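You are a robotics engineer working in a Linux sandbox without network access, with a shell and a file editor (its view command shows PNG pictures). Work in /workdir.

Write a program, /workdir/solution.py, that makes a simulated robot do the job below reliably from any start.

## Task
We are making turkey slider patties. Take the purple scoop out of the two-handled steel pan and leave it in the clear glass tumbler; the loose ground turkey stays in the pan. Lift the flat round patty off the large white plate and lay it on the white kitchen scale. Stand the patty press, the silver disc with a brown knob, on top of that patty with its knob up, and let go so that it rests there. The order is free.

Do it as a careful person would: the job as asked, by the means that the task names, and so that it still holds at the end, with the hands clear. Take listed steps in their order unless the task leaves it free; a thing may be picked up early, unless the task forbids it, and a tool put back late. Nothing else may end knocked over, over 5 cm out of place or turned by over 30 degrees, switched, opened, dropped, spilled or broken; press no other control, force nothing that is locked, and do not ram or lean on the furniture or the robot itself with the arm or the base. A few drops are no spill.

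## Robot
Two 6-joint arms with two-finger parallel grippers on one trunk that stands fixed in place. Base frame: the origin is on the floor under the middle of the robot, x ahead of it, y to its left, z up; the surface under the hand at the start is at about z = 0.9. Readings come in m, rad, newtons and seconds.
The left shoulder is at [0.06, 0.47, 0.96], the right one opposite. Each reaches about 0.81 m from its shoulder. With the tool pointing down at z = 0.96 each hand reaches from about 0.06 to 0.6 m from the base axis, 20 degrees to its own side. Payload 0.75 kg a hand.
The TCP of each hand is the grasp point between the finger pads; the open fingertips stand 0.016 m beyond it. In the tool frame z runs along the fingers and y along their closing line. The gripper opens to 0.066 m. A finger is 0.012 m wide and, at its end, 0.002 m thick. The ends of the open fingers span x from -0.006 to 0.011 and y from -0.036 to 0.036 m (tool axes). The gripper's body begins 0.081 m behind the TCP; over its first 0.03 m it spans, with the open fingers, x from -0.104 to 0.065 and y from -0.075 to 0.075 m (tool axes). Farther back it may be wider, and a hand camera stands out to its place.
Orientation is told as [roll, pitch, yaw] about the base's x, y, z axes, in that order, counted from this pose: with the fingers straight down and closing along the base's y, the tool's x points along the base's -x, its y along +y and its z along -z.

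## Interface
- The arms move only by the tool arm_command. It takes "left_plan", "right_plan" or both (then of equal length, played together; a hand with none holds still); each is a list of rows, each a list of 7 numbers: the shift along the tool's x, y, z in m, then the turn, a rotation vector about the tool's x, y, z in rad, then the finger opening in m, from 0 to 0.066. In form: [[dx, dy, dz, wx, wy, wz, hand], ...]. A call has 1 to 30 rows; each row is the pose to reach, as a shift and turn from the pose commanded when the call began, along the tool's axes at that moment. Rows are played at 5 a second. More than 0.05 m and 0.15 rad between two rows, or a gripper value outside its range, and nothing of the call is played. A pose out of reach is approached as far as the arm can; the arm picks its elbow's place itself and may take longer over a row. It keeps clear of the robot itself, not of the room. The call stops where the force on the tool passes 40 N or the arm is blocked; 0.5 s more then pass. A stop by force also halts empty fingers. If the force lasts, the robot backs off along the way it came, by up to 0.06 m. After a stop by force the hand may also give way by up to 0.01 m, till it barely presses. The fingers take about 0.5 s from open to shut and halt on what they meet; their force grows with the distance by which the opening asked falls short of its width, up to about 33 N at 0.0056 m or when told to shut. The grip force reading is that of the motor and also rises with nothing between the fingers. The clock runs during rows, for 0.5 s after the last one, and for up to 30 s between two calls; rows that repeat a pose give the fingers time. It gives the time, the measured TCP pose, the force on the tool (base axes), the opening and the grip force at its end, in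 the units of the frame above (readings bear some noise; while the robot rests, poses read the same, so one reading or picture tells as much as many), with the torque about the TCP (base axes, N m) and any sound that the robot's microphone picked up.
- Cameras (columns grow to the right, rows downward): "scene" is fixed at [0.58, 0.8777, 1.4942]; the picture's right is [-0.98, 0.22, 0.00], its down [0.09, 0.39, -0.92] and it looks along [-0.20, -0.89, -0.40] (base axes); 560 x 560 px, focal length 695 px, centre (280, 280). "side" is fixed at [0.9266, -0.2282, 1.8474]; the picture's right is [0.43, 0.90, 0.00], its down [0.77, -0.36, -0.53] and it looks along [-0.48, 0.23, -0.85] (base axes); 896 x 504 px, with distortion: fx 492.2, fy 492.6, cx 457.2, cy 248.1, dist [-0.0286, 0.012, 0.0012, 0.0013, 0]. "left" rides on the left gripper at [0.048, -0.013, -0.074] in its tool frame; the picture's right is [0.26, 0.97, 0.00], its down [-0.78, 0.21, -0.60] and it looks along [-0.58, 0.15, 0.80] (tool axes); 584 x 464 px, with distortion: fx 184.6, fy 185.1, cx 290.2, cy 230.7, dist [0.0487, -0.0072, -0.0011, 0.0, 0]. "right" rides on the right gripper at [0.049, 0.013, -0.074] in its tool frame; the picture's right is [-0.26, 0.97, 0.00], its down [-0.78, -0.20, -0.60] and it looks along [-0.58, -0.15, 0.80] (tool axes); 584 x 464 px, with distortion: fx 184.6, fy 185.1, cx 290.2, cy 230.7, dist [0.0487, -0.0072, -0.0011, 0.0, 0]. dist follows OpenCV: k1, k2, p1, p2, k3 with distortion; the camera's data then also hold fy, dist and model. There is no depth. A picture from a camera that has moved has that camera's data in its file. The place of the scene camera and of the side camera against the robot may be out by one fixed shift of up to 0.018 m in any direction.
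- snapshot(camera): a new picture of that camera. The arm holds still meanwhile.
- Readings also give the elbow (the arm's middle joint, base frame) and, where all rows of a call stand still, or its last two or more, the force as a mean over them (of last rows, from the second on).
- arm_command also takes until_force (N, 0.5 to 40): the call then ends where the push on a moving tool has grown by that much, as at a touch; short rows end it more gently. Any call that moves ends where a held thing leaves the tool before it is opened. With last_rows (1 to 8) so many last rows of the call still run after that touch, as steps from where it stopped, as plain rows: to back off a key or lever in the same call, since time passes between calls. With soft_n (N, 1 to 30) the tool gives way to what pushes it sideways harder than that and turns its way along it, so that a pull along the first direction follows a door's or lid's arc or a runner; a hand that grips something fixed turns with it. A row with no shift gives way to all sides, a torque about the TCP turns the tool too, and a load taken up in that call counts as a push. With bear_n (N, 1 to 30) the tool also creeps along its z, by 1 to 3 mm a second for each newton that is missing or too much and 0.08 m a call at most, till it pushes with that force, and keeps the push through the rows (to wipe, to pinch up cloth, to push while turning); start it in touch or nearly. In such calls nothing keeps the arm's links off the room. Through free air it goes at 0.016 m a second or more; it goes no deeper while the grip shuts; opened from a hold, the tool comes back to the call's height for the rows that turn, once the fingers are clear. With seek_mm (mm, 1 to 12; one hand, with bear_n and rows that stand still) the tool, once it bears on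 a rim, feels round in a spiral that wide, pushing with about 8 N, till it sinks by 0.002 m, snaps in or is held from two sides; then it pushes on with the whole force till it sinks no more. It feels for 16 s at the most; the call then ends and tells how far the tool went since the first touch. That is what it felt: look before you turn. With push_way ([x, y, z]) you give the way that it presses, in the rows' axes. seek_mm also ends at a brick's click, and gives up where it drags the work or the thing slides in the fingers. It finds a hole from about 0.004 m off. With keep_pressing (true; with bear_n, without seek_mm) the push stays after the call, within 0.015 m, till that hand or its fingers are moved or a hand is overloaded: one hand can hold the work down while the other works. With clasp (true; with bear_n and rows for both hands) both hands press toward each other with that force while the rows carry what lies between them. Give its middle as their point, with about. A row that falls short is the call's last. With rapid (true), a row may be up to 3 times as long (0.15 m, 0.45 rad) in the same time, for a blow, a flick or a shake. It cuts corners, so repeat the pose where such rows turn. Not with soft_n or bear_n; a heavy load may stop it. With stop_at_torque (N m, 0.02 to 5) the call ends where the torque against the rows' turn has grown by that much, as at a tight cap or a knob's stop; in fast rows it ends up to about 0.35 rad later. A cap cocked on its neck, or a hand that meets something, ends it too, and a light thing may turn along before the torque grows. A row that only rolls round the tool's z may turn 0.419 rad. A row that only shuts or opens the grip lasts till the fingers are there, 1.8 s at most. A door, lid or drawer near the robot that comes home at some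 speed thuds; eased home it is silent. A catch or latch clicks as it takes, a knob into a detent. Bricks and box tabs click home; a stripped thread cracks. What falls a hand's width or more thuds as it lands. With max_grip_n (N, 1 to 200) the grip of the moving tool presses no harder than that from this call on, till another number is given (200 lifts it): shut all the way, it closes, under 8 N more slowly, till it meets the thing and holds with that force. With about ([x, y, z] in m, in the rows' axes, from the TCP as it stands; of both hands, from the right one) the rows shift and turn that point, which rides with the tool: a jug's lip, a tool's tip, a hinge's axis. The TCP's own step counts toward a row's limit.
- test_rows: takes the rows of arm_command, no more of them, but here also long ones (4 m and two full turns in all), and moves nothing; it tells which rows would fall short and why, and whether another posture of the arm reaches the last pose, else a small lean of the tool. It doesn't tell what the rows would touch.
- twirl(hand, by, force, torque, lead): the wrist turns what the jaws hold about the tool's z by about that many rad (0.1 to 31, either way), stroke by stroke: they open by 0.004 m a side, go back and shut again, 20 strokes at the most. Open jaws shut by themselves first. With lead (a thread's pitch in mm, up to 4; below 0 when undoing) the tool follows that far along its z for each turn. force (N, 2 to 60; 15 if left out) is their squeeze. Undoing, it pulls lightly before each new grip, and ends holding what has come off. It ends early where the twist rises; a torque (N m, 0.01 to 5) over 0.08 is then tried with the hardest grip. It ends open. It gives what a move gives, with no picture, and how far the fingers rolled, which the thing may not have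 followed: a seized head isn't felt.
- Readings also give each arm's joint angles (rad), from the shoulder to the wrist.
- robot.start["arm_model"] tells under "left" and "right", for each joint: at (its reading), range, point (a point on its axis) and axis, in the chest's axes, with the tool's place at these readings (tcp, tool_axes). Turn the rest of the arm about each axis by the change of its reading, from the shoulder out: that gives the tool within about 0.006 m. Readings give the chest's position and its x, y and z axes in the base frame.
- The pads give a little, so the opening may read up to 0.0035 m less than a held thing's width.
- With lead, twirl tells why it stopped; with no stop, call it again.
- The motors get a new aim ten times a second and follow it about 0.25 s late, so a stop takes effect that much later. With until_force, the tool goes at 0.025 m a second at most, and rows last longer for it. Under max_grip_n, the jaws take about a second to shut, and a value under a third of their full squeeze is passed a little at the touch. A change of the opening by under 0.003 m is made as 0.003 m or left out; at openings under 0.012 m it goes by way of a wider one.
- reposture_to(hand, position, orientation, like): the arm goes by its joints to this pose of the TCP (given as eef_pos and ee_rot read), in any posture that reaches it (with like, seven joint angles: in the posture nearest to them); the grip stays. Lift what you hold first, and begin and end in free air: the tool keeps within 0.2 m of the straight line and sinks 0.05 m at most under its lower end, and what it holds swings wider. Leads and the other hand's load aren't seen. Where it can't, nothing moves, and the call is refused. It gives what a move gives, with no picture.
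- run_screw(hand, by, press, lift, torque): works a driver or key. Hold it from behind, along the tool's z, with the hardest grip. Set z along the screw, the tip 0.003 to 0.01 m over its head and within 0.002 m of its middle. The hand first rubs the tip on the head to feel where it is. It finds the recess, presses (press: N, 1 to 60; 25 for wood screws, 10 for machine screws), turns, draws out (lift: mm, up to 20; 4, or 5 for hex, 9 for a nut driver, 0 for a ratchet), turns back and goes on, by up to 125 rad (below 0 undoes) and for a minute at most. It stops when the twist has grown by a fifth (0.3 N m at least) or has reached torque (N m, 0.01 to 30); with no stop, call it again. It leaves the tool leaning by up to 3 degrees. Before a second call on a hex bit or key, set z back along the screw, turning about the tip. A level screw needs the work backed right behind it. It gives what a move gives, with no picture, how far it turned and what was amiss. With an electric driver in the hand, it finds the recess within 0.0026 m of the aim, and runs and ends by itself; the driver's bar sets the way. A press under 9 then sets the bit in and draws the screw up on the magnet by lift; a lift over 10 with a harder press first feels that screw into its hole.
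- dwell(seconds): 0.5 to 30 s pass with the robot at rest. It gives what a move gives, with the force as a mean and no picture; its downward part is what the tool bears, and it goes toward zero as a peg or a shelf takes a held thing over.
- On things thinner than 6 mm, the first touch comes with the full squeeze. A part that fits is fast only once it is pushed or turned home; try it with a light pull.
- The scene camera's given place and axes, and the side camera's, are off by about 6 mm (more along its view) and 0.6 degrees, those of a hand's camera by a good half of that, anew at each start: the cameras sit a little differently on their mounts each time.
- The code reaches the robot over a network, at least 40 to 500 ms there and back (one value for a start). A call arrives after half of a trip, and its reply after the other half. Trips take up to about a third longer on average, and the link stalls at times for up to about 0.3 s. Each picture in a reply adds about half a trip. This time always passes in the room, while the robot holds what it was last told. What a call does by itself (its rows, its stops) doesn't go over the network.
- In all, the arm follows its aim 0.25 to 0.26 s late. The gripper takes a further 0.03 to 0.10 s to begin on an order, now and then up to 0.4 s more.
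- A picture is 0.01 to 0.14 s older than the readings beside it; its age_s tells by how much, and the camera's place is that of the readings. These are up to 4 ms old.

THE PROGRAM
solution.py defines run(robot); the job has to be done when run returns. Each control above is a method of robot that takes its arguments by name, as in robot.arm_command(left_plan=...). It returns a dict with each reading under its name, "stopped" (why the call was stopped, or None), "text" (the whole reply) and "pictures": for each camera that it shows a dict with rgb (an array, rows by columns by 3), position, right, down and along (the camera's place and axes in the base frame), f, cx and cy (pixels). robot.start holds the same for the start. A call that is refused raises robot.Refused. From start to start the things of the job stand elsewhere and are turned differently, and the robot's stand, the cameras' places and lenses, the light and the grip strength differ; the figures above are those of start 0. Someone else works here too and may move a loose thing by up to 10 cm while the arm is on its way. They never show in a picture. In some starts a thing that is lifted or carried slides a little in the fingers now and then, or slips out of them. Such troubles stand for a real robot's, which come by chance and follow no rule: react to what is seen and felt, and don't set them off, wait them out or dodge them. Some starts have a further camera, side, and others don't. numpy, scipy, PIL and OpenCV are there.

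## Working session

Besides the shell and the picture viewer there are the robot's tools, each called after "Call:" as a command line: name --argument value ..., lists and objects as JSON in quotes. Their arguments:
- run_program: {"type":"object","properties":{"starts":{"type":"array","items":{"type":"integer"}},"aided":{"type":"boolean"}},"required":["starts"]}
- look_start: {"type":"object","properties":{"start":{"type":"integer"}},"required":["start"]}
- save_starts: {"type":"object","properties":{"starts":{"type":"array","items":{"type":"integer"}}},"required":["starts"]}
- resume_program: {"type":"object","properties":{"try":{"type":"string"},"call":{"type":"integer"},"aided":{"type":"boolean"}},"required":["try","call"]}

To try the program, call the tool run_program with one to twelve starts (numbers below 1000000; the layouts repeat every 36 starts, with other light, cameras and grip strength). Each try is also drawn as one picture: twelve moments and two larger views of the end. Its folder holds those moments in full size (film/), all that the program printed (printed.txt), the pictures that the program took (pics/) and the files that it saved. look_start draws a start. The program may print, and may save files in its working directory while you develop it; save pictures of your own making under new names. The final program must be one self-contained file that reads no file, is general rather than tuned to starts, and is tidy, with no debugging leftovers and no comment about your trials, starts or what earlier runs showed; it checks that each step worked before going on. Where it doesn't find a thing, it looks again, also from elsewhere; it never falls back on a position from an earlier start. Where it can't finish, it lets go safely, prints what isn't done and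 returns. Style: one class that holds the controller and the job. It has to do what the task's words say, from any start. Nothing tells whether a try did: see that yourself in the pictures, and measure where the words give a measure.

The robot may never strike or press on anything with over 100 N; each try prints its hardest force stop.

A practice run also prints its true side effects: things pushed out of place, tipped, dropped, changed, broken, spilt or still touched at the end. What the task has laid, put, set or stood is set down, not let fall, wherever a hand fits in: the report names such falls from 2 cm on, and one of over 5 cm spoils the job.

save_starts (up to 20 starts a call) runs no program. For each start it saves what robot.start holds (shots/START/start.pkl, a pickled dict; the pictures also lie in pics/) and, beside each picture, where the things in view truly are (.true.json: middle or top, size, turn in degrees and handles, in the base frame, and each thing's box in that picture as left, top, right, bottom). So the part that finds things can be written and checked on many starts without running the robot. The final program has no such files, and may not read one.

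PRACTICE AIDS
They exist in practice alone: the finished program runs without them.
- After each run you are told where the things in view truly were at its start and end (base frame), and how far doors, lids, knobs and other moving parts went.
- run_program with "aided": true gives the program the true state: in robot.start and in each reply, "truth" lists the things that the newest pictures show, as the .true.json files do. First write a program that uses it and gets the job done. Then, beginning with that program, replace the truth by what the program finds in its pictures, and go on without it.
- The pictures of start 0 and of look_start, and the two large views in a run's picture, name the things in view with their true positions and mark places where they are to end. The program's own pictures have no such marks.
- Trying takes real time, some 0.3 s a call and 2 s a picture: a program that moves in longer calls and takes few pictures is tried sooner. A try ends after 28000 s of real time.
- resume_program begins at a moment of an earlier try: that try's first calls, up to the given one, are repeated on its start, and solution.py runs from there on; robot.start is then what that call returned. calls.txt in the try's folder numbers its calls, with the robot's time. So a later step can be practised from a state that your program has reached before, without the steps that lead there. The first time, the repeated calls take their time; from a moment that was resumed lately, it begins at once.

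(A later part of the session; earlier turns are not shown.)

```bash
cd /workdir; ls; wc -l src/*.py; cat build.sh; cat solution.py
```

```text
build.sh
dev
pics
runs
shots
solution.py
src
src_bak_028
src_bak_030
src_bak_032
start0
  340 src/a_geometry.py
  242 src/b_vision.py
  138 src/c_arms.py
   95 src/d_calibration.py
  109 src/e_planning.py
  129 src/f_finding.py
  339 src/g_job.py
   69 src/h_run.py
 1461 total
#!/bin/bash
cd /workdir; cat src/[a-z]_*.py > dev/built.py
import sys,os; sys.path.insert(0,'/workdir/dev')
from devjob import *
class Drop(Dev):
    def follow(s,h,postures,free=True):
        n=s.held[h].name if h in s.held else None
        if s.left.get(n) is not None:
            at=s.pose(h)
            for i,q in enumerate(postures):
                p=forward(h,q); s.left[n]-=distance(at,p)[0]; at=p
                if s.left[n]<0:
                    s.left[n]=None; super().follow(h,postures[:i+1]); print('   DROP',n,s.cmp(n,s.pose(h)@s.held[h].pose))
                    keep=s.opening[h]; s.opening[h]=min(s.gap(h)+0.014,OPEN); s.play(h,[s.aim[h]]*4); s.opening[h]=keep; s.play(h,[s.aim[h]]*3); s.check_hold(h); break
        super().follow(h,postures,free)
@guarded
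def run(robot):
    n=int(os.getcwd().split('start')[-1]); built.TRIES=4
    j=Drop(robot); j.left=dict(patty=0.12+0.012*(n%12),press=0.07+0.02*((5*n)%12)); print('VARIANT',j.left); j.run()
```

```bash
cd /workdir; cat src/a_*.py src/b_*.py
```

```text
"""Turkey sliders: patty onto the scale, press onto the patty, scoop into the tumbler."""
from itertools import chain, cycle, islice, product
from types import SimpleNamespace

import cv2
import numpy as np
from scipy.ndimage import map_coordinates
from scipy.optimize import least_squares
from scipy.signal import fftconvolve
from scipy.spatial.distance import cdist
from scipy.spatial.transform import Rotation

UP = np.array([0.0, 0.0, 1.0])

# The arms (m, rad).
HANDS = ("left", "right")
SIGN = {"left": -1.0, "right": 1.0}
OTHER = {"left": "right", "right": "left"}
SHOULDER = {"left": np.array([0.06, 0.47, 0.96]), "right": np.array([0.06, -0.47, 0.96])}
UPPER_ARM, ELBOW_BEND, FOREARM, HAND_LENGTH = 0.30594, 0.1974, 0.3, 0.1997
# The elbow stays well bent: in a stretched arm the joints' friction reads as a force and stops the move.
JOINT_LOW = np.array([-2.9, -1.7, 0.64, -2.9, 0.25, -2.95])
JOINT_HIGH = np.array([2.9, 1.15, 2.95, 2.9, 2.1, 2.95])
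TOOL_DOWN = np.diag([-1.0, 1.0, -1.0])
TOOL_ON_WRIST = np.array([[0.0, 0.0, 1.0], [0.0, 1.0, 0.0], [-1.0, 0.0, 0.0]])
OPEN = 0.066
FINGERTIP = 0.016
# Corners of one finger in tool axes, with y counted outward from its pad.
FINGER = np.array([[0.010, 0, 0.016], [-0.002, 0, 0.016], [0.010, 0.003, 0.016], [-0.002, 0.003, 0.016],
                   [0.024, 0.005, -0.05], [0.024, 0.034, -0.05], [-0.02, 0.005, -0.062],
                   [-0.02, 0.034, -0.062], [0.019, 0.006, -0.085], [-0.02, 0.006, -0.085],
                   [0.019, 0.034, -0.085]])
# Spheres (x, y, z, radius) around one finger and around the rest of a hand; the last one is the wrist.
FINGER_BALLS = np.array([[0.004, 0.002, 0.011, 0.006], [0.004, 0.004, 0.0, 0.008], [0.004, 0.008, -0.015, 0.011],
                         [0.003, 0.012, -0.032, 0.016], [0.002, 0.018, -0.055, 0.022]])
HAND_BALLS = np.array([[0, 0.052, -0.1, 0.03], [0, -0.052, -0.1, 0.03], [0, 0, -0.11, 0.035], [0.048, 0, -0.095, 0.028],
                       [-0.04, 0, -0.12, 0.025], [-0.08, 0, -0.11, 0.033], [0, 0, -0.155, 0.04], [0, 0, -0.2, 0.042]])
PAD = np.array([0.003, 0.0, 0.003])
TRUNK = np.array([[0, 0, height, 0.04] for height in np.arange(0.9, 1.6, 0.05)])

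# How far each joint rests from its aim after moving up and after moving down, and how much that may vary.
TRAIL = np.array([[-0.0035, 0.003, 0.0, -0.004, -0.005, -0.004], [0.0035, 0.038, 0.016, 0.004, 0.005, 0.004]])
TRAIL_SLACK = np.array([0.006, 0.04, 0.03, 0.012, 0.02, 0.008])

# The calibration: its parts, each with a first guess and that guess's spread.
FIXED = ("scene", "side")
ARM_ERRORS = [0.02, 0.012, 0.012, 0.05, 0.035, 0.035] + [0.003] * 3 + [0.005] * 3
CAMERA_ERRORS = [0.014] * 3 + [0.012] * 3
PARTS = {"left": (0.0, ARM_ERRORS), "right": (0.0, ARM_ERRORS), "scene": (0.0, CAMERA_ERRORS),
         "side": (0.0, CAMERA_ERRORS), "table": (0.9, [0.004]), "bloom": (0.0, [0.3]),
         "plate": (0.0, [0.06, 0.06, 0.001]), "scale": (0.0, [0.06, 0.06, 0.3]),
         "play": (0.0, [0.002, 0.002, 0.002, 0.004, 0.004, 0.004])}
FIRST_STATE = np.concatenate([np.full(len(spread), guess) for guess, spread in PARTS.values()])
FIRST_SPREAD = np.concatenate([spread for _, spread in PARTS.values()])
SLOTS = {name: slice(end - len(PARTS[name][1]), end)
         for name, end in zip(PARTS, np.cumsum([len(spread) for _, spread in PARTS.values()]))}
EDGE_NOISE = 0.7

# The things (m); heights count from the table.
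PLATE_RADIUS, PLATE_RIM, PLATE_WELL = 0.127, 0.0215, 0.006
SCALE_HALF, SCALE_CORNER, SCALE_TOP = (0.085, 0.11), 0.016, 0.018
PATTY_HEIGHT, PATTY_MIDDLE = 0.018, 0.01
# The patty is pinched this far beyond its middle, to this share of its width and to this opening at the most.
PATTY_AHEAD, PATTY_SQUEEZE, PATTY_OPENING = 0.003, 0.72, 0.038
WEIGHING_PAN = np.array([0.0, 0.018, SCALE_TOP])
KNOB_MIDDLE = 0.057
TUMBLER_BORE, TUMBLER_FLOOR, TUMBLER_RIM = (0.032, 0.0375), 0.013, 0.092
PAN_RADIUS, PAN_RIM = 0.155, 0.122
SCOOP_LENGTH, SCOOP_OPENING = 0.164, 0.05
GRIP_WIDTHS = {"press": (0.028, 0.045), "scoop": (0.003, 0.032)}
# Level circles that show as edges (radius, height, weight), and the score from which a thing counts as seen.
RINGS = {"tumbler": [(0.039, 0.092, 0.65), (0.0345, 0.005, 0.35)], "press": [(0.0495, 0.004, 0.65), (0.019, 0.066, 0.35)],
         "pan": [(PAN_RADIUS, PAN_RIM - 0.003, 1.0)]}
SEEN = {"tumbler": 0.23, "press": 0.36, "held press": 0.28, "pan": 0.25}
# Upright tubes to keep out of: x, y, inner radius, outer radius and top. The pan's hollow is for fingers to reach into.
TUBES = {"tumbler": [(0, 0, 0, 0.041, TUMBLER_RIM)], "press": [(0, 0, 0, 0.05, 0.008), (0, 0, 0, 0.02, 0.075)],
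         "patty": [(0, 0, 0, 0.04, 0.025)], "plate": [(0, 0, 0, PLATE_RADIUS, PLATE_RIM)],
         "scale": [(0, 0, 0, 0.125, SCALE_TOP + 0.003)], "button": [(0.055, -0.086, 0, 0.012, 0.05)],
         "pan": [(0, 0, 0.146, PAN_RADIUS + 0.002, PAN_RIM), (0, 0, 0.135, 0.15, 0.1), (0, 0, 0.12, 0.14, 0.075),
                 (0, 0, 0, 0.13, 0.05), (PAN_RADIUS, 0, 0, 0.048, PAN_RIM), (-PAN_RADIUS, 0, 0, 0.048, PAN_RIM)],
         "hollow": [(0, 0, 0, PAN_RADIUS, PAN_RIM)]}
REACHED_INTO = ("scoop", "hollow", "fingertips", "plate", "scale", "arm")
PART_OF = {"button": "scale", "hollow": "pan"}
# Sides to look from: swing about the vertical, tilt and spin of the hand.
SURVEY = [(0, 0.3, 0), (0.9, 0.55, 0.6), (-0.9, 0.55, -0.6), (0, 0.1, 1.5), (0, 0.75, 0), (0, 0.3, -1.5), (0, 0.5, 2.7)]
SIDES = [(0.7, 0.6, 0), (-0.7, 0.6, 0), (0, 0.2, 0)]
# Ways round for a level load, best first: how far aside, how far up, and at which parts of the straight way.
LEVEL_DETOURS = sorted(product(np.arange(-0.15, 0.16, 0.025), (0.0, 0.015, 0.03, 0.045, 0.07, 0.1, 0.12, 0.14),
                               ((0.5,), (0.0,), (1.0,), (0.25, 0.75), (0.0, 1.0))), key=lambda way: abs(way[0]) + 3 * way[1])
# Other ways round: the arm is raised at the shoulder by so much at the start and at the goal.
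RAISES = sorted(product((0.0, 0.04, 0.08, 0.14, 0.22, 0.35, 0.5), repeat=2), key=lambda pair: max(pair) + sum(pair))[1:]
# How far the fingers may stand askew to the scoop's handle and be canted about it, best first.
ASKEW = sorted(product((0.0, 0.25, -0.25, 0.5, -0.5), (0.0, 0.2, -0.2, 0.4, -0.4)), key=lambda pair: np.abs(pair).sum())
LEAN_COST = 0.3
NEAREST = 0.3
TRIES = 6


def turn(vector):
    """Rotation matrix of a rotation vector."""
    return cv2.Rodrigues(np.asarray(vector, float))[0]


def turn_vector(matrix):
    return Rotation.from_matrix(matrix).as_rotvec()


def unit(vector):
    vector = np.asarray(vector, float)
    return vector / np.maximum(np.linalg.norm(vector, axis=-1, keepdims=True), 1e-12)


def frame(position=(0, 0, 0), axes=None):
    pose = np.eye(4)
    pose[:3, 3] = position
    if axes is not None:
        pose[:3, :3] = axes
    return pose


def twist(six):
    """Pose of a shift followed by a rotation vector."""
    return frame(six[:3], turn(six[3:]))


def inverse(pose):
    return frame(-pose[:3, :3].T @ pose[:3, 3], pose[:3, :3].T)


def apply(pose, points):
    return np.asarray(points, float) @ pose[:3, :3].T + pose[:3, 3]


def shifted(pose, shift):
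    return frame(pose[:3, 3] + shift, pose[:3, :3])


def moved(pose, balls):
    return np.c_[apply(pose, balls[:, :3]), balls[:, 3]]


def apart(first, second):
    """Least gap between two sets of spheres."""
    return (cdist(first[:, :3], second[:, :3]) - first[:, 3:] - second[:, 3]).min()


def between(first, second, part):
    swing = turn_vector(first[:3, :3].T @ second[:3, :3])
    return frame(first[:3, 3] + part * (second[:3, 3] - first[:3, 3]), first[:3, :3] @ turn(part * swing))


def distance(first, second):
    """Shift and angle between two poses."""
    return (np.linalg.norm(second[:3, 3] - first[:3, 3]),
            np.linalg.norm(turn_vector(first[:3, :3].T @ second[:3, :3])))


def straight(start, goal, step):
    """Poses at even steps along a straight line, without its start."""
    shift, angle = distance(start, goal)
    count = int(max(shift, angle / 5) / step) + 1
    return [between(start, goal, (i + 1) / count) for i in range(count)]


def flat(angle):
    return np.stack([np.cos(angle), np.sin(angle), np.zeros_like(angle, float)], -1)


def bearing(hand, point):
    return np.arctan2(point[1] - SHOULDER[hand][1], point[0] - SHOULDER[hand][0])


def tool_axes(heading, tilt=0.0, spin=0.0):
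    """Fingers down, leaned by tilt toward heading, then spun about their own line."""
    return turn([0, 0, heading]) @ turn([0, -tilt, 0]) @ TOOL_DOWN @ turn([0, 0, spin])


def forward(hand, q):
    """Tool pose at six joint angles."""
    sign = SIGN[hand]
    axes = turn([0, 0, sign * q[0]])
    point = SHOULDER[hand] + UPPER_ARM * (axes @ [np.sin(q[1] + ELBOW_BEND), 0, np.cos(q[1] + ELBOW_BEND)])
    axes = axes @ turn([0, q[1] + q[2] - np.pi / 2, 0])
    point = point + FOREARM * axes[:, 0]
    axes = axes @ turn([sign * q[3], 0, 0]) @ turn([0, q[4], 0]) @ turn([sign * q[5], 0, 0])
    return frame(point + HAND_LENGTH * axes[:, 0], axes @ TOOL_ON_WRIST)


def backward(hand, poses):
    """Joint angles for tool poses, elbow up and wrist bent forward; out of reach, the arm is left straight."""
    x, y, z = np.moveaxis(poses[..., :3, 3] - HAND_LENGTH * poses[..., :3, 2] - SHOULDER[hand], -1, 0)
    heading, out = np.arctan2(y, x), np.hypot(x, y)
    elbow = np.arccos(np.clip((out ** 2 + z ** 2 - UPPER_ARM ** 2 - FOREARM ** 2) / (2 * UPPER_ARM * FOREARM), -1, 1))
    upper = np.arctan2(out, z) - np.arctan2(FOREARM * np.sin(elbow), UPPER_ARM + FOREARM * np.cos(elbow))
    along, above = np.sin(upper + elbow)[..., None], np.cos(upper + elbow)[..., None]
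    forearm = np.stack([along * flat(heading) + above * UP, flat(heading + np.pi / 2), along * UP - above * flat(heading)], -2)
    rest, sign = forearm @ poses[..., :3, :3] @ TOOL_ON_WRIST.T, SIGN[hand]
    return np.stack([sign * heading, upper - ELBOW_BEND, elbow + ELBOW_BEND,
                     sign * np.arctan2(rest[..., 1, 0], -rest[..., 2, 0]), np.arccos(np.clip(rest[..., 0, 0], -1, 1)),
                     sign * np.arctan2(rest[..., 0, 1], rest[..., 0, 2])], -1)


def hand_balls(gap):
    finger = FINGER_BALLS + [0, gap / 2, 0, 0]
    return np.r_[finger, finger * [1, -1, 1, 1], HAND_BALLS]


def arm_balls(hand, q, gap):
    """Spheres around the fingers, the hand and the forearm."""
    balls = moved(forward(hand, q), hand_balls(gap))
    rise = q[1] + ELBOW_BEND
    elbow = SHOULDER[hand] + UPPER_ARM * (np.sin(rise) * flat(SIGN[hand] * q[0]) + np.cos(rise) * UP)
    return np.r_[balls, np.linspace(balls[-1], np.r_[elbow, 0.05], 7)[1:]]


def scoop_balls():
    """The scoop and its bowl as spheres: z runs from the handle's end to the bowl, which opens toward x."""
    handle = [[-0.001, side * min(0.0085 - 0.02 * along, 0.6 * along), along, 0.0047]
              for along in np.linspace(0.0047, 0.112, 25) for side in (-1, 0, 1)]
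    bowl = [[0.0055 - 1.15 * size, *(np.sqrt(1 - size / 0.0125) * flat(angle)[:2] * (0.025, 0.028) + (0, SCOOP_LENGTH - 0.027)), size]
            for size, count in ((0.003, 28), (0.007, 14), (0.0115, 6)) for angle in np.arange(count) * 2 * np.pi / count]
    return np.array(handle + bowl), np.array(bowl)


SCOOP, BOWL = scoop_balls()
HANDLE_END = np.array([[-0.001, 0.0, along] for along in (0.001, 0.004, 0.008, 0.014)])
LOADS = {"scoop": SCOOP, "patty": np.array([[*(0.025 * flat(angle)), 0.01] for angle in np.arange(8) * np.pi / 4]),
         "press": np.array([[*(0.045 * flat(angle) + 0.005 * UP), 0.005] for angle in np.arange(24) * np.pi / 12])}


def scoop_grasps(depths, skew=0.0, cant=0.0):
    """Tool poses in the scoop's axes: so far down the handle, on its edges or faces, leaning along it."""
    grasps = [frame([0, 0, depth], turn([skew, 0, 0]) @ turn([0, 0, roll + cant]) @ turn([0, lean, 0])) @ frame(-PAD)
              for depth, roll, lean in product(depths, np.arange(4) * np.pi / 2, np.arange(-2.5, 2.51, 0.125))]
    return np.array([grasp for grasp in grasps if apart(moved(grasp, HAND_BALLS), SCOOP) > 0.005])


def drawn_out(scoop, up=0.015, along=0.04):
    """The scoop's pose after a pull upward and, as far as it stands, along its handle."""
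    return shifted(scoop, up * UP + along * scoop[2, 2] * scoop[:3, 2])


def scoop_entries():
    """Ways into the tumbler: the scoop's pose over the rim and on the floor, and how near it then is to the glass."""
    entries, plays = [], []
    for lean, roll in product((0.2, 0.35, 0.48, 0.6), np.arange(8) * np.pi / 4):
        balls = moved(frame(axes=tool_axes(0, lean, roll)), SCOOP)
        middle = balls[-len(BOWL):, :3].mean(0)
        lift = TUMBLER_FLOOR - (balls[:, 2] - balls[:, 3]).min()
        inside = balls[balls[:, 2] + lift < TUMBLER_RIM + 0.003] - [*middle[:2], -lift, 0]
        bore = np.interp(inside[:, 2], (TUMBLER_FLOOR, TUMBLER_RIM), TUMBLER_BORE) - inside[:, 3]
        play, ahead = max(((bore - np.hypot(inside[:, 0] + ahead, inside[:, 1])).min(), ahead) for ahead in np.arange(0, 0.012, 0.001))
        low = frame([ahead - middle[0], -middle[1], lift], tool_axes(0, lean, roll))
        bowl = apply(low, BOWL[:, :3].mean(0))
        for heading, flatter in product(np.arange(24) * np.pi / 12, (0.0, 0.35)):
            high = frame((TUMBLER_RIM + 0.045) * UP, turn([0, -flatter, 0])) @ shifted(low, -bowl)
            entries.append(frame(axes=turn([0, 0, heading])) @ np.array([high, low]))
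            plays.append(play - 0.003 * flatter)
    return np.array(entries), np.array(plays)


ENTRIES, ENTRY_PLAY = scoop_entries()


def pixels(view, local):
    """Pixels of points given in a camera's axes; NaN behind the camera."""
    depth = np.where(local[..., 2] > 0.002, local[..., 2], np.nan)
    x, y = local[..., 0] / depth, local[..., 1] / depth
    k1, k2, p1, p2, k3 = view.dist
    r = np.minimum(x * x + y * y, 4.5)
    gain = 1 + r * (k1 + r * (k2 + r * k3))
    return np.stack([view.K[0, 0] * (x * gain + 2 * p1 * x * y + p2 * (r + 2 * x * x)) + view.K[0, 2],
                     view.K[1, 1] * (y * gain + p1 * (r + 2 * y * y) + 2 * p2 * x * y) + view.K[1, 2]], -1)


def project(view, points, eye=None):
    eye = view.eye if eye is None else eye
    return pixels(view, (np.asarray(points, float) - eye[:3, 3]) @ eye[:3, :3])


def rays(view, uv):
    """Unit lines of sight through pixels, in base axes."""
    uv = np.asarray(uv, float)
    plain = cv2.undistortPointsIter(uv.reshape(-1, 1, 2), view.K, view.dist, None, None,
                                    (cv2.TERM_CRITERIA_COUNT, 20, 0)).reshape(uv.shape)
    return unit(np.concatenate([plain, np.ones(uv.shape[:-1] + (1,))], -1)) @ view.eye[:3, :3].T


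def on_level(view, uv, height):
    """Where the lines of sight through pixels meet a level plane."""
    lines = rays(view, uv)
    return view.eye[:3, 3] + lines * ((height - view.eye[2, 3]) / np.minimum(lines[..., 2:], -1e-3))


def sample(image, uv):
    """Image values at pixels; NaN outside the picture."""
    uv = np.nan_to_num(uv, nan=-9.0)
    return map_coordinates(image, [uv[..., 1], uv[..., 0]], order=1, cval=np.nan)
< truncated lines 299-318 >
...gle(SCALE_HALF, SCALE_CORNER, SCALE_TOP - 0.0015, 18)}


def picture_normals(to_pixels, points, normals):
    """Pixels of a level outline and its unit outward normals in the picture."""
    uv = to_pixels(points)
    along = unit(to_pixels(points + 1e-4 * np.cross(UP, normals)) - uv)
    across = np.stack([along[..., 1], -along[..., 0]], -1)
    outward = to_pixels(points + 1e-4 * normals) - uv
    return uv, across * np.sign((across * outward).sum(-1, keepdims=True))


def bright_edges(image, uv, normals, reach):
    """Along each normal, the sharpest step from bright to dark within reach: its pixel and whether it is one."""
    steps = np.arange(-np.max(reach) - 3, np.max(reach) + 3.01, 0.5)
    values = sample(image, uv[:, None] + steps[None, :, None] * normals[:, None])
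    inside, outside, steps = values[:, :-12], values[:, 12:], steps[6:-6]
    valid = (np.abs(steps) <= np.reshape(reach, (-1, 1))) & (outside < 0.6 * inside) & (inside > 0.12)
    slope = np.where(valid, np.nan_to_num(values[:, 5:-7] - values[:, 7:-5]), 0)
    best = slope.argmax(1)
    weight = np.maximum(slope - 0.5 * slope.max(1, keepdims=True), 0) * (np.abs(steps - steps[best][:, None]) <= 2)
    offset = (weight * steps).sum(1) / np.maximum(weight.sum(1), 1e-9)
    return uv + offset[:, None] * normals, slope.max(1) > 0.02


def new_view(name, picture):
    """A picture with its lens, its given place and how white each pixel is."""
    left, _, right = np.linalg.svd(np.array([picture["right"], picture["down"], picture["along"]]).T)
    given = frame(picture["position"], left @ right)
    rgb = cv2.GaussianBlur(np.asarray(picture["rgb"], np.float32) / 255, (0, 0), 0.7)
    lens = np.array([[picture["f"], 0, picture["cx"]], [0, picture.get("fy", picture["f"]), picture["cy"]], [0, 0, 1]])
    return SimpleNamespace(name=name, rgb=rgb, K=lens, dist=np.array(picture.get("dist", np.zeros(5)), float),
                           given=given, eye=given, white=rgb[..., 1:].mean(2) ** 1.6,
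                           shade=np.log(rgb.mean(2) + 0.04), hidden=np.zeros(rgb.shape[:2], bool))


def cover(view, points, grow=0):
    """Mask of the convex hull of points."""
    mask = np.zeros(view.hidden.shape, np.uint8)
    uv = project(view, points)
    uv = uv[np.isfinite(uv[:, 0])]
    if len(uv) > 2:
        hull = cv2.convexHull(np.clip(uv, -3000, 3000).round().astype(np.int32))
        cv2.fillConvexPoly(mask, hull, 1)
        if grow:
            cv2.polylines(mask, [hull], True, 1, 2 * grow)
    return mask > 0


def level_grid(middle, half, cell, height):
    xs, ys = (m + cell * np.arange(-round(h / cell), round(h / cell) + 1) for m, h in zip(middle[:2], half))
    return np.stack(np.broadcast_arrays(xs[:, None], ys[None, :], height), -1)


def spot_white(view, name, table, avoid=None):
    """Best match of the plate or the scale in a picture: its score and its x, y and turn (the display toward -y)."""
    cell = 0.005
    grid = level_grid((0.45, -0.15), (0.4, 0.75), cell, table + 0.02)
    white = np.nan_to_num(np.clip(sample(np.where(view.hidden, np.nan, view.white), project(view, grid)) / 0.45, 0, 1) - 0.5)
    patch = level_grid((0, 0), (0.175, 0.175), cell, 0.0)
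    best = (-1.0, None)
    for angle in [0.0] if name == "plate" else np.arange(-np.pi / 2, np.pi / 2, np.pi / 24):
        if name == "plate":
            out = np.linalg.norm(patch, axis=-1) - PLATE_RADIUS
        else:
            out = (np.abs((patch @ turn([0, 0, angle]))[..., :2]) - SCALE_HALF).max(-1)
        inner, outer = (out < -0.004) & (out > -0.06), (out > 0.006) & (out < 0.03)
        score = cv2.filter2D(white, -1, inner / inner.sum() - outer / outer.sum(), borderType=cv2.BORDER_CONSTANT)
        if avoid is not None:
            score[np.linalg.norm(grid[..., :2] - avoid, axis=-1) < 0.17] = -1
        at = np.unravel_index(score.argmax(), score.shape)
        if score[at] > best[0]:
            best = (score[at], np.r_[grid[at][:2], angle])
    if name == "scale" and best[1] is not None:
        ends = [frame([*best[1][:2], table], turn([0, 0, best[1][2] + flip])) for flip in (0, np.pi)]
        strip = level_grid((0, -0.085), (0.065, 0.012), 0.002, SCALE_TOP)
        marks = [np.std(sample(view.white, project(view, apply(end, strip)))) for end in ends]
        best[1][2] += np.pi * (marks[1] > marks[0])
    return best


def trace_white(view, points, normals, reach):
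    """Follow a white outline in a picture: which points were found, where, across what, and their share."""
    shift = np.zeros(6)
    for width in np.maximum(reach * np.array([1, 0.6, 0.3, 0.15, 0.1]), 2.5):
        uv, across = picture_normals(lambda p: project(view, p, view.eye @ twist(shift)), points, normals)
        seen = np.flatnonzero(np.isfinite(sample(view.white, uv)))
        if len(seen) < 20:
            return None
        edges, found = bright_edges(view.white, uv[seen], across[seen], width)
        index, edges, across = seen[found], edges[found], across[seen][found]

        def misses(six):
            off = np.nan_to_num(((project(view, points[index], view.eye @ twist(six)) - edges) * across).sum(1))
            return np.r_[off, six[:3] / (0.0005 * reach), six[3:] / (0.001 * reach)]

        fit = least_squares(misses, shift, loss="cauchy", f_scale=max(width / 6, 0.5), x_scale=0.01, max_nfev=12)
        shift = fit.x
    good = np.abs(fit.fun[:-6]) < 1.0
    return SimpleNamespace(index=index[good], edges=edges[good], across=across[good], share=good.sum() / len(seen))


def meat_coloured(view, points, shaded=False):
    """Whether a picture shows a pale orange at some points: plate and scale are whiter, wood is darker or deeper."""
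    uv = project(view, points)
    red, blue = (np.median(sample(view.rgb[..., channel], uv)) for channel in (0, 2))
    darkest, deepest = (0.28, 0.12) if shaded else (0.4, 0.2)
    return red > darkest and deepest * red < blue < 0.6 * red


def patty_outline(view, guess, reach=0.07):
    """Outline of the meat-coloured patch nearest to a point, on that point's level; None if there is none."""
    cell = 0.0007
    grid = level_grid(guess, (reach, reach), cell, guess[2])
    meat = sample(np.where(view.hidden, np.nan, view.rgb[..., 0] - view.rgb[..., 2]), project(view, grid))
    if np.isfinite(meat).mean() < 0.2:
        return None
    around = np.nanpercentile(meat, 30)
    peak = np.percentile(np.nan_to_num(cv2.blur(np.nan_to_num(meat), (int(0.03 / cell),) * 2)), 99.9)
    if peak - around < 0.15:
        return None
    disc = cv2.getStructuringElement(cv2.MORPH_ELLIPSE, (int(0.006 / cell) | 1,) * 2)
    mask = cv2.morphologyEx((np.nan_to_num(meat) > (peak + around) / 2).astype(np.uint8), cv2.MORPH_OPEN, disc)
    outlines = [grid[c[:, 0, 1], c[:, 0, 0]] for c in cv2.findContours(mask, cv2.RETR_EXTERNAL, cv2.CHAIN_APPROX_NONE)[0]
                if 0.0018 < cv2.contourArea(c) * cell ** 2 < 0.006]
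    whole = [outline for outline in outlines if np.abs(outline - guess).max() < reach - 2 * cell
             and meat_coloured(view, (2 * outline + centroid(outline)) / 3)]
    return min(whole, key=lambda outline: np.linalg.norm(outline.mean(0) - guess), default=None)


def centroid(outline):
    moments = cv2.moments(1000 * outline[:, :2].astype(np.float32))
    return np.r_[np.array([moments["m10"], moments["m01"]]) / moments["m00"] / 1000, outline[0, 2]]


def ring_score(view, name, plane, half, cell):
    """For each place of a grid in a plane, how well a picture's edges follow the circles of a thing standing there."""
    total = 0.0
    for radius, height, weight in RINGS[name]:
        margin = int(radius / cell) + 5
        grid = level_grid((0, 0), cell * (np.round(np.divide(half, cell)) + margin), cell, height)
        along_x, along_y = np.gradient(sample(view.shade, project(view, apply(plane, grid))))
        seen, slope = np.isfinite(along_x + along_y), np.nan_to_num(along_x + 1j * along_y)
        energy = cv2.GaussianBlur(np.abs(slope) ** 2, (0, 0), 1.0)
        field = slope ** 2 / (energy + 1e-9 + (2 * np.median(energy[seen]) if seen.sum() > 200 else np.inf))
        steps = cell * np.arange(-margin, margin + 1)
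        offset = steps[:, None] + 1j * steps
        ring = np.exp(-0.5 * ((np.abs(offset) - radius) / cell) ** 2)
        kernel = ring / ring.sum() * np.exp(-2j * np.angle(offset))
        total = total + weight * fftconvolve(field, kernel, "valid").real
    return total


def spot_rings(views, name, guess, half=(0.012, 0.012)):
    """Where a round thing stands in the plane of a guess, by the three pictures that show it best: score and pose."""
    cells = (0.004, 0.002) if name == "pan" else (0.002, 0.001)
    for cell, reach in zip(cells, (half, (0.012, 0.012))):
        score = np.sort([ring_score(view, name, guess, reach, cell) for view in views], 0)[-3:].mean(0)
        guess = guess @ frame(level_grid((0, 0), reach, cell, 0.0)[np.unravel_index(score.argmax(), score.shape)])
    return score.max(), guess


def lean_of(pose):
    return np.arccos(min(pose[2, 2], 1.0))


def fit_press(views, guesses):
    """The press's place, height and lean by small steps from the best of some guesses; a lean has to show clearly."""
    def merit(fit):
        return fit[0] - LEAN_COST * lean_of(fit[1])

    best = max((spot_rings(views, "press", guess, (0.026, 0.026)) for guess in guesses), key=merit)
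    for size in (1, 1, 0.5, 0.5, 0.25):
        for step in np.diag([0, 0, 0.004, 0.1, 0.1, 0])[2:5] * size:
            best = max(best, *(spot_rings(views, "press", best[1] @ twist(way * step)) for way in (-1, 1)), key=merit)
    return best


def spot_handles(views, pan):
    """The pan's pose with x toward one of its two handles, which show as thin bright loops."""
    outward = flat(np.linspace(-1.1, 1.1, 13))
    loops = np.arange(-0.012, 0.013, 0.002)[:, None, None] * [1, 0, 0] + [PAN_RADIUS, 0, PAN_RIM - 0.005]

    def score(pose):
        total = 0.0
        for view, end in product(views, ([1, 1, 1], [-1, -1, 1])):
            inside, wire, outside = (sample(view.shade, project(view, apply(pose, (loops + radius * outward) * end)))
                                     for radius in (0.039, 0.045, 0.051))
            total += np.nan_to_num(wire - np.maximum(inside, outside)).clip(0, 0.3).mean(1).max() ** 2
        return total

    return max((pan @ twist([0, 0, 0, 0, 0, angle]) for angle in np.arange(0, np.pi, 0.05)), key=score)


def purple_mask(view):
    """The purple patches of a picture, without the faint ones that steel mirrors."""
    red, green, blue = np.moveaxis(view.rgb, 2, 0)
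    purple = np.minimum(blue - green, 3 * (red - green) + 0.03) / (blue + green + 0.12)
    count, labels = cv2.connectedComponents((purple > 0.03).astype(np.uint8))
    strong = np.bincount(labels[purple > 0.1], (blue - green)[purple > 0.1], count)
    return (strong >= max(1.0, 0.3 * strong.max()))[labels]


def scoop_sights(views, holder=None):
    """Lines of sight along the scoop's outline, in base axes or in those of the hand that holds it; None without any."""
    origins, lines, blur, maps = [], [], [], []
    for view in views:
        mask, into = purple_mask(view), inverse(view.tools[holder]) if holder else np.eye(4)
        outlines = cv2.findContours(mask.astype(np.uint8), cv2.RETR_EXTERNAL, cv2.CHAIN_APPROX_NONE)[0]
        uv = np.concatenate([np.zeros((0, 1, 2), int), *outlines])[:, 0]
        uv = uv[((uv > 0) & (uv[:, ::-1] < np.subtract(mask.shape, 1))).all(1) & ~view.hidden[uv[:, 1], uv[:, 0]]]
        if len(uv) > 10:
            uv = uv[::len(uv) // 60 + 1]
            origins.append(np.tile(apply(into, view.eye[:3, 3]), (len(uv), 1)))
            lines.append(rays(view, uv) @ into[:3, :3].T)
            blur += [1 / view.K[0, 0]] * len(uv)
            maps.append((view, cv2.distanceTransform((~mask & ~view.hidden).astype(np.uint8), cv2.DIST_L2, 5)))
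    return SimpleNamespace(origins=np.concatenate(origins), lines=np.concatenate(lines), blur=np.array(blur),
                           count=len(maps), maps=[] if holder else maps) if maps else None


def scoop_misses(sights, pose, slack):
    """How far each line of sight passes from the scoop, and how far the handle's free end lies from anything purple.

    A line that cuts deep into the scoop counts no more, since other things may hide parts of it."""
    origins, lines = apply(inverse(pose), sights.origins), sights.lines @ pose[:3, :3]
    along = lines @ SCOOP[:, :3].T - (lines * origins).sum(1, keepdims=True)
    gap = (np.sqrt(np.abs(cdist(origins, SCOOP[:, :3], "sqeuclidean") - along ** 2)) - SCOOP[:, 3]).min(1)
    misses = [gap / np.hypot(slack, sights.blur * np.linalg.norm(origins - SCOOP[:, :3].mean(0), axis=1))]
    for view, to_purple in sights.maps:
        pixel = np.linalg.norm(view.eye[:3, 3] - pose[:3, 3]) / view.K[0, 0]
        misses.append(np.nan_to_num(sample(to_purple, project(view, apply(pose, HANDLE_END)))) * pixel / np.hypot(slack, pixel))
    miss = np.concatenate(misses)
    return np.where(miss > 0, 3 * np.sqrt(np.log1p((miss / 3) ** 2)), 2.5 * np.tanh(miss / 2.5))


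def fit_scoop(sights, guesses, shift, angle, rolls=(0.0, np.pi)):
    """The scoop's pose near one of some guesses, or turned over if that fits clearly better; None if none fits."""
    spread = np.r_[np.ones(3) * shift, np.ones(3) * angle] / 2
    fits = []
    for guess, roll in product(guesses, rolls):
        guess, six = guess @ twist([0, 0, 0, 0, 0, roll]), np.zeros(6)
        for slack in (0.008, 0.003, 0.001):
            fit = least_squares(lambda s: np.r_[scoop_misses(sights, guess @ twist(s), slack), s / spread], six,
                                x_scale=np.repeat([0.01, 0.1], 3), max_nfev=15, ftol=1e-3)
            six = fit.x
        if np.mean(fit.fun[:-6] < 1.5) > 0.7:
            fits.append((fit.cost * (1.1 if roll else 1.0), guess @ twist(six)))
    return min(fits, key=lambda fit: fit[0], default=(0, None))[1]


def spot_scoop(sights, table):
    """A scoop at rest, its bowl low and most likely facing up, from several pictures; None if none fits."""
    across = np.eye(3) - sights.lines[:, :, None] * sights.lines[:, None]
    weight = np.ones(len(across))
    for _ in range(8):
        middle = np.linalg.solve(np.einsum("n,nij->ij", weight, across), np.einsum("n,nij,nj->i", weight, across, sights.origins))
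        weight = 1 / (0.03 ** 2 + (np.einsum("nij,nj->ni", across, middle - sights.origins) ** 2).sum(1))
    guesses = []
    for heading, tilt, along in product(np.arange(16) * np.pi / 8, np.arange(0.3, 1.6, 0.3), np.arange(0.02, 0.13, 0.025)):
        guess = frame(middle, tool_axes(heading, tilt, np.pi)) @ frame([0, 0, -along])
        if -0.01 < apply(guess, BOWL[:, :3].mean(0))[2] - table < 0.075:
            guesses.append(guess)
    guesses.sort(key=lambda guess: (scoop_misses(sights, guess, 0.008) ** 2).sum())
    return fit_scoop(sights, guesses[:4], 0.05, (1.0, 1.0, 0.1))
```

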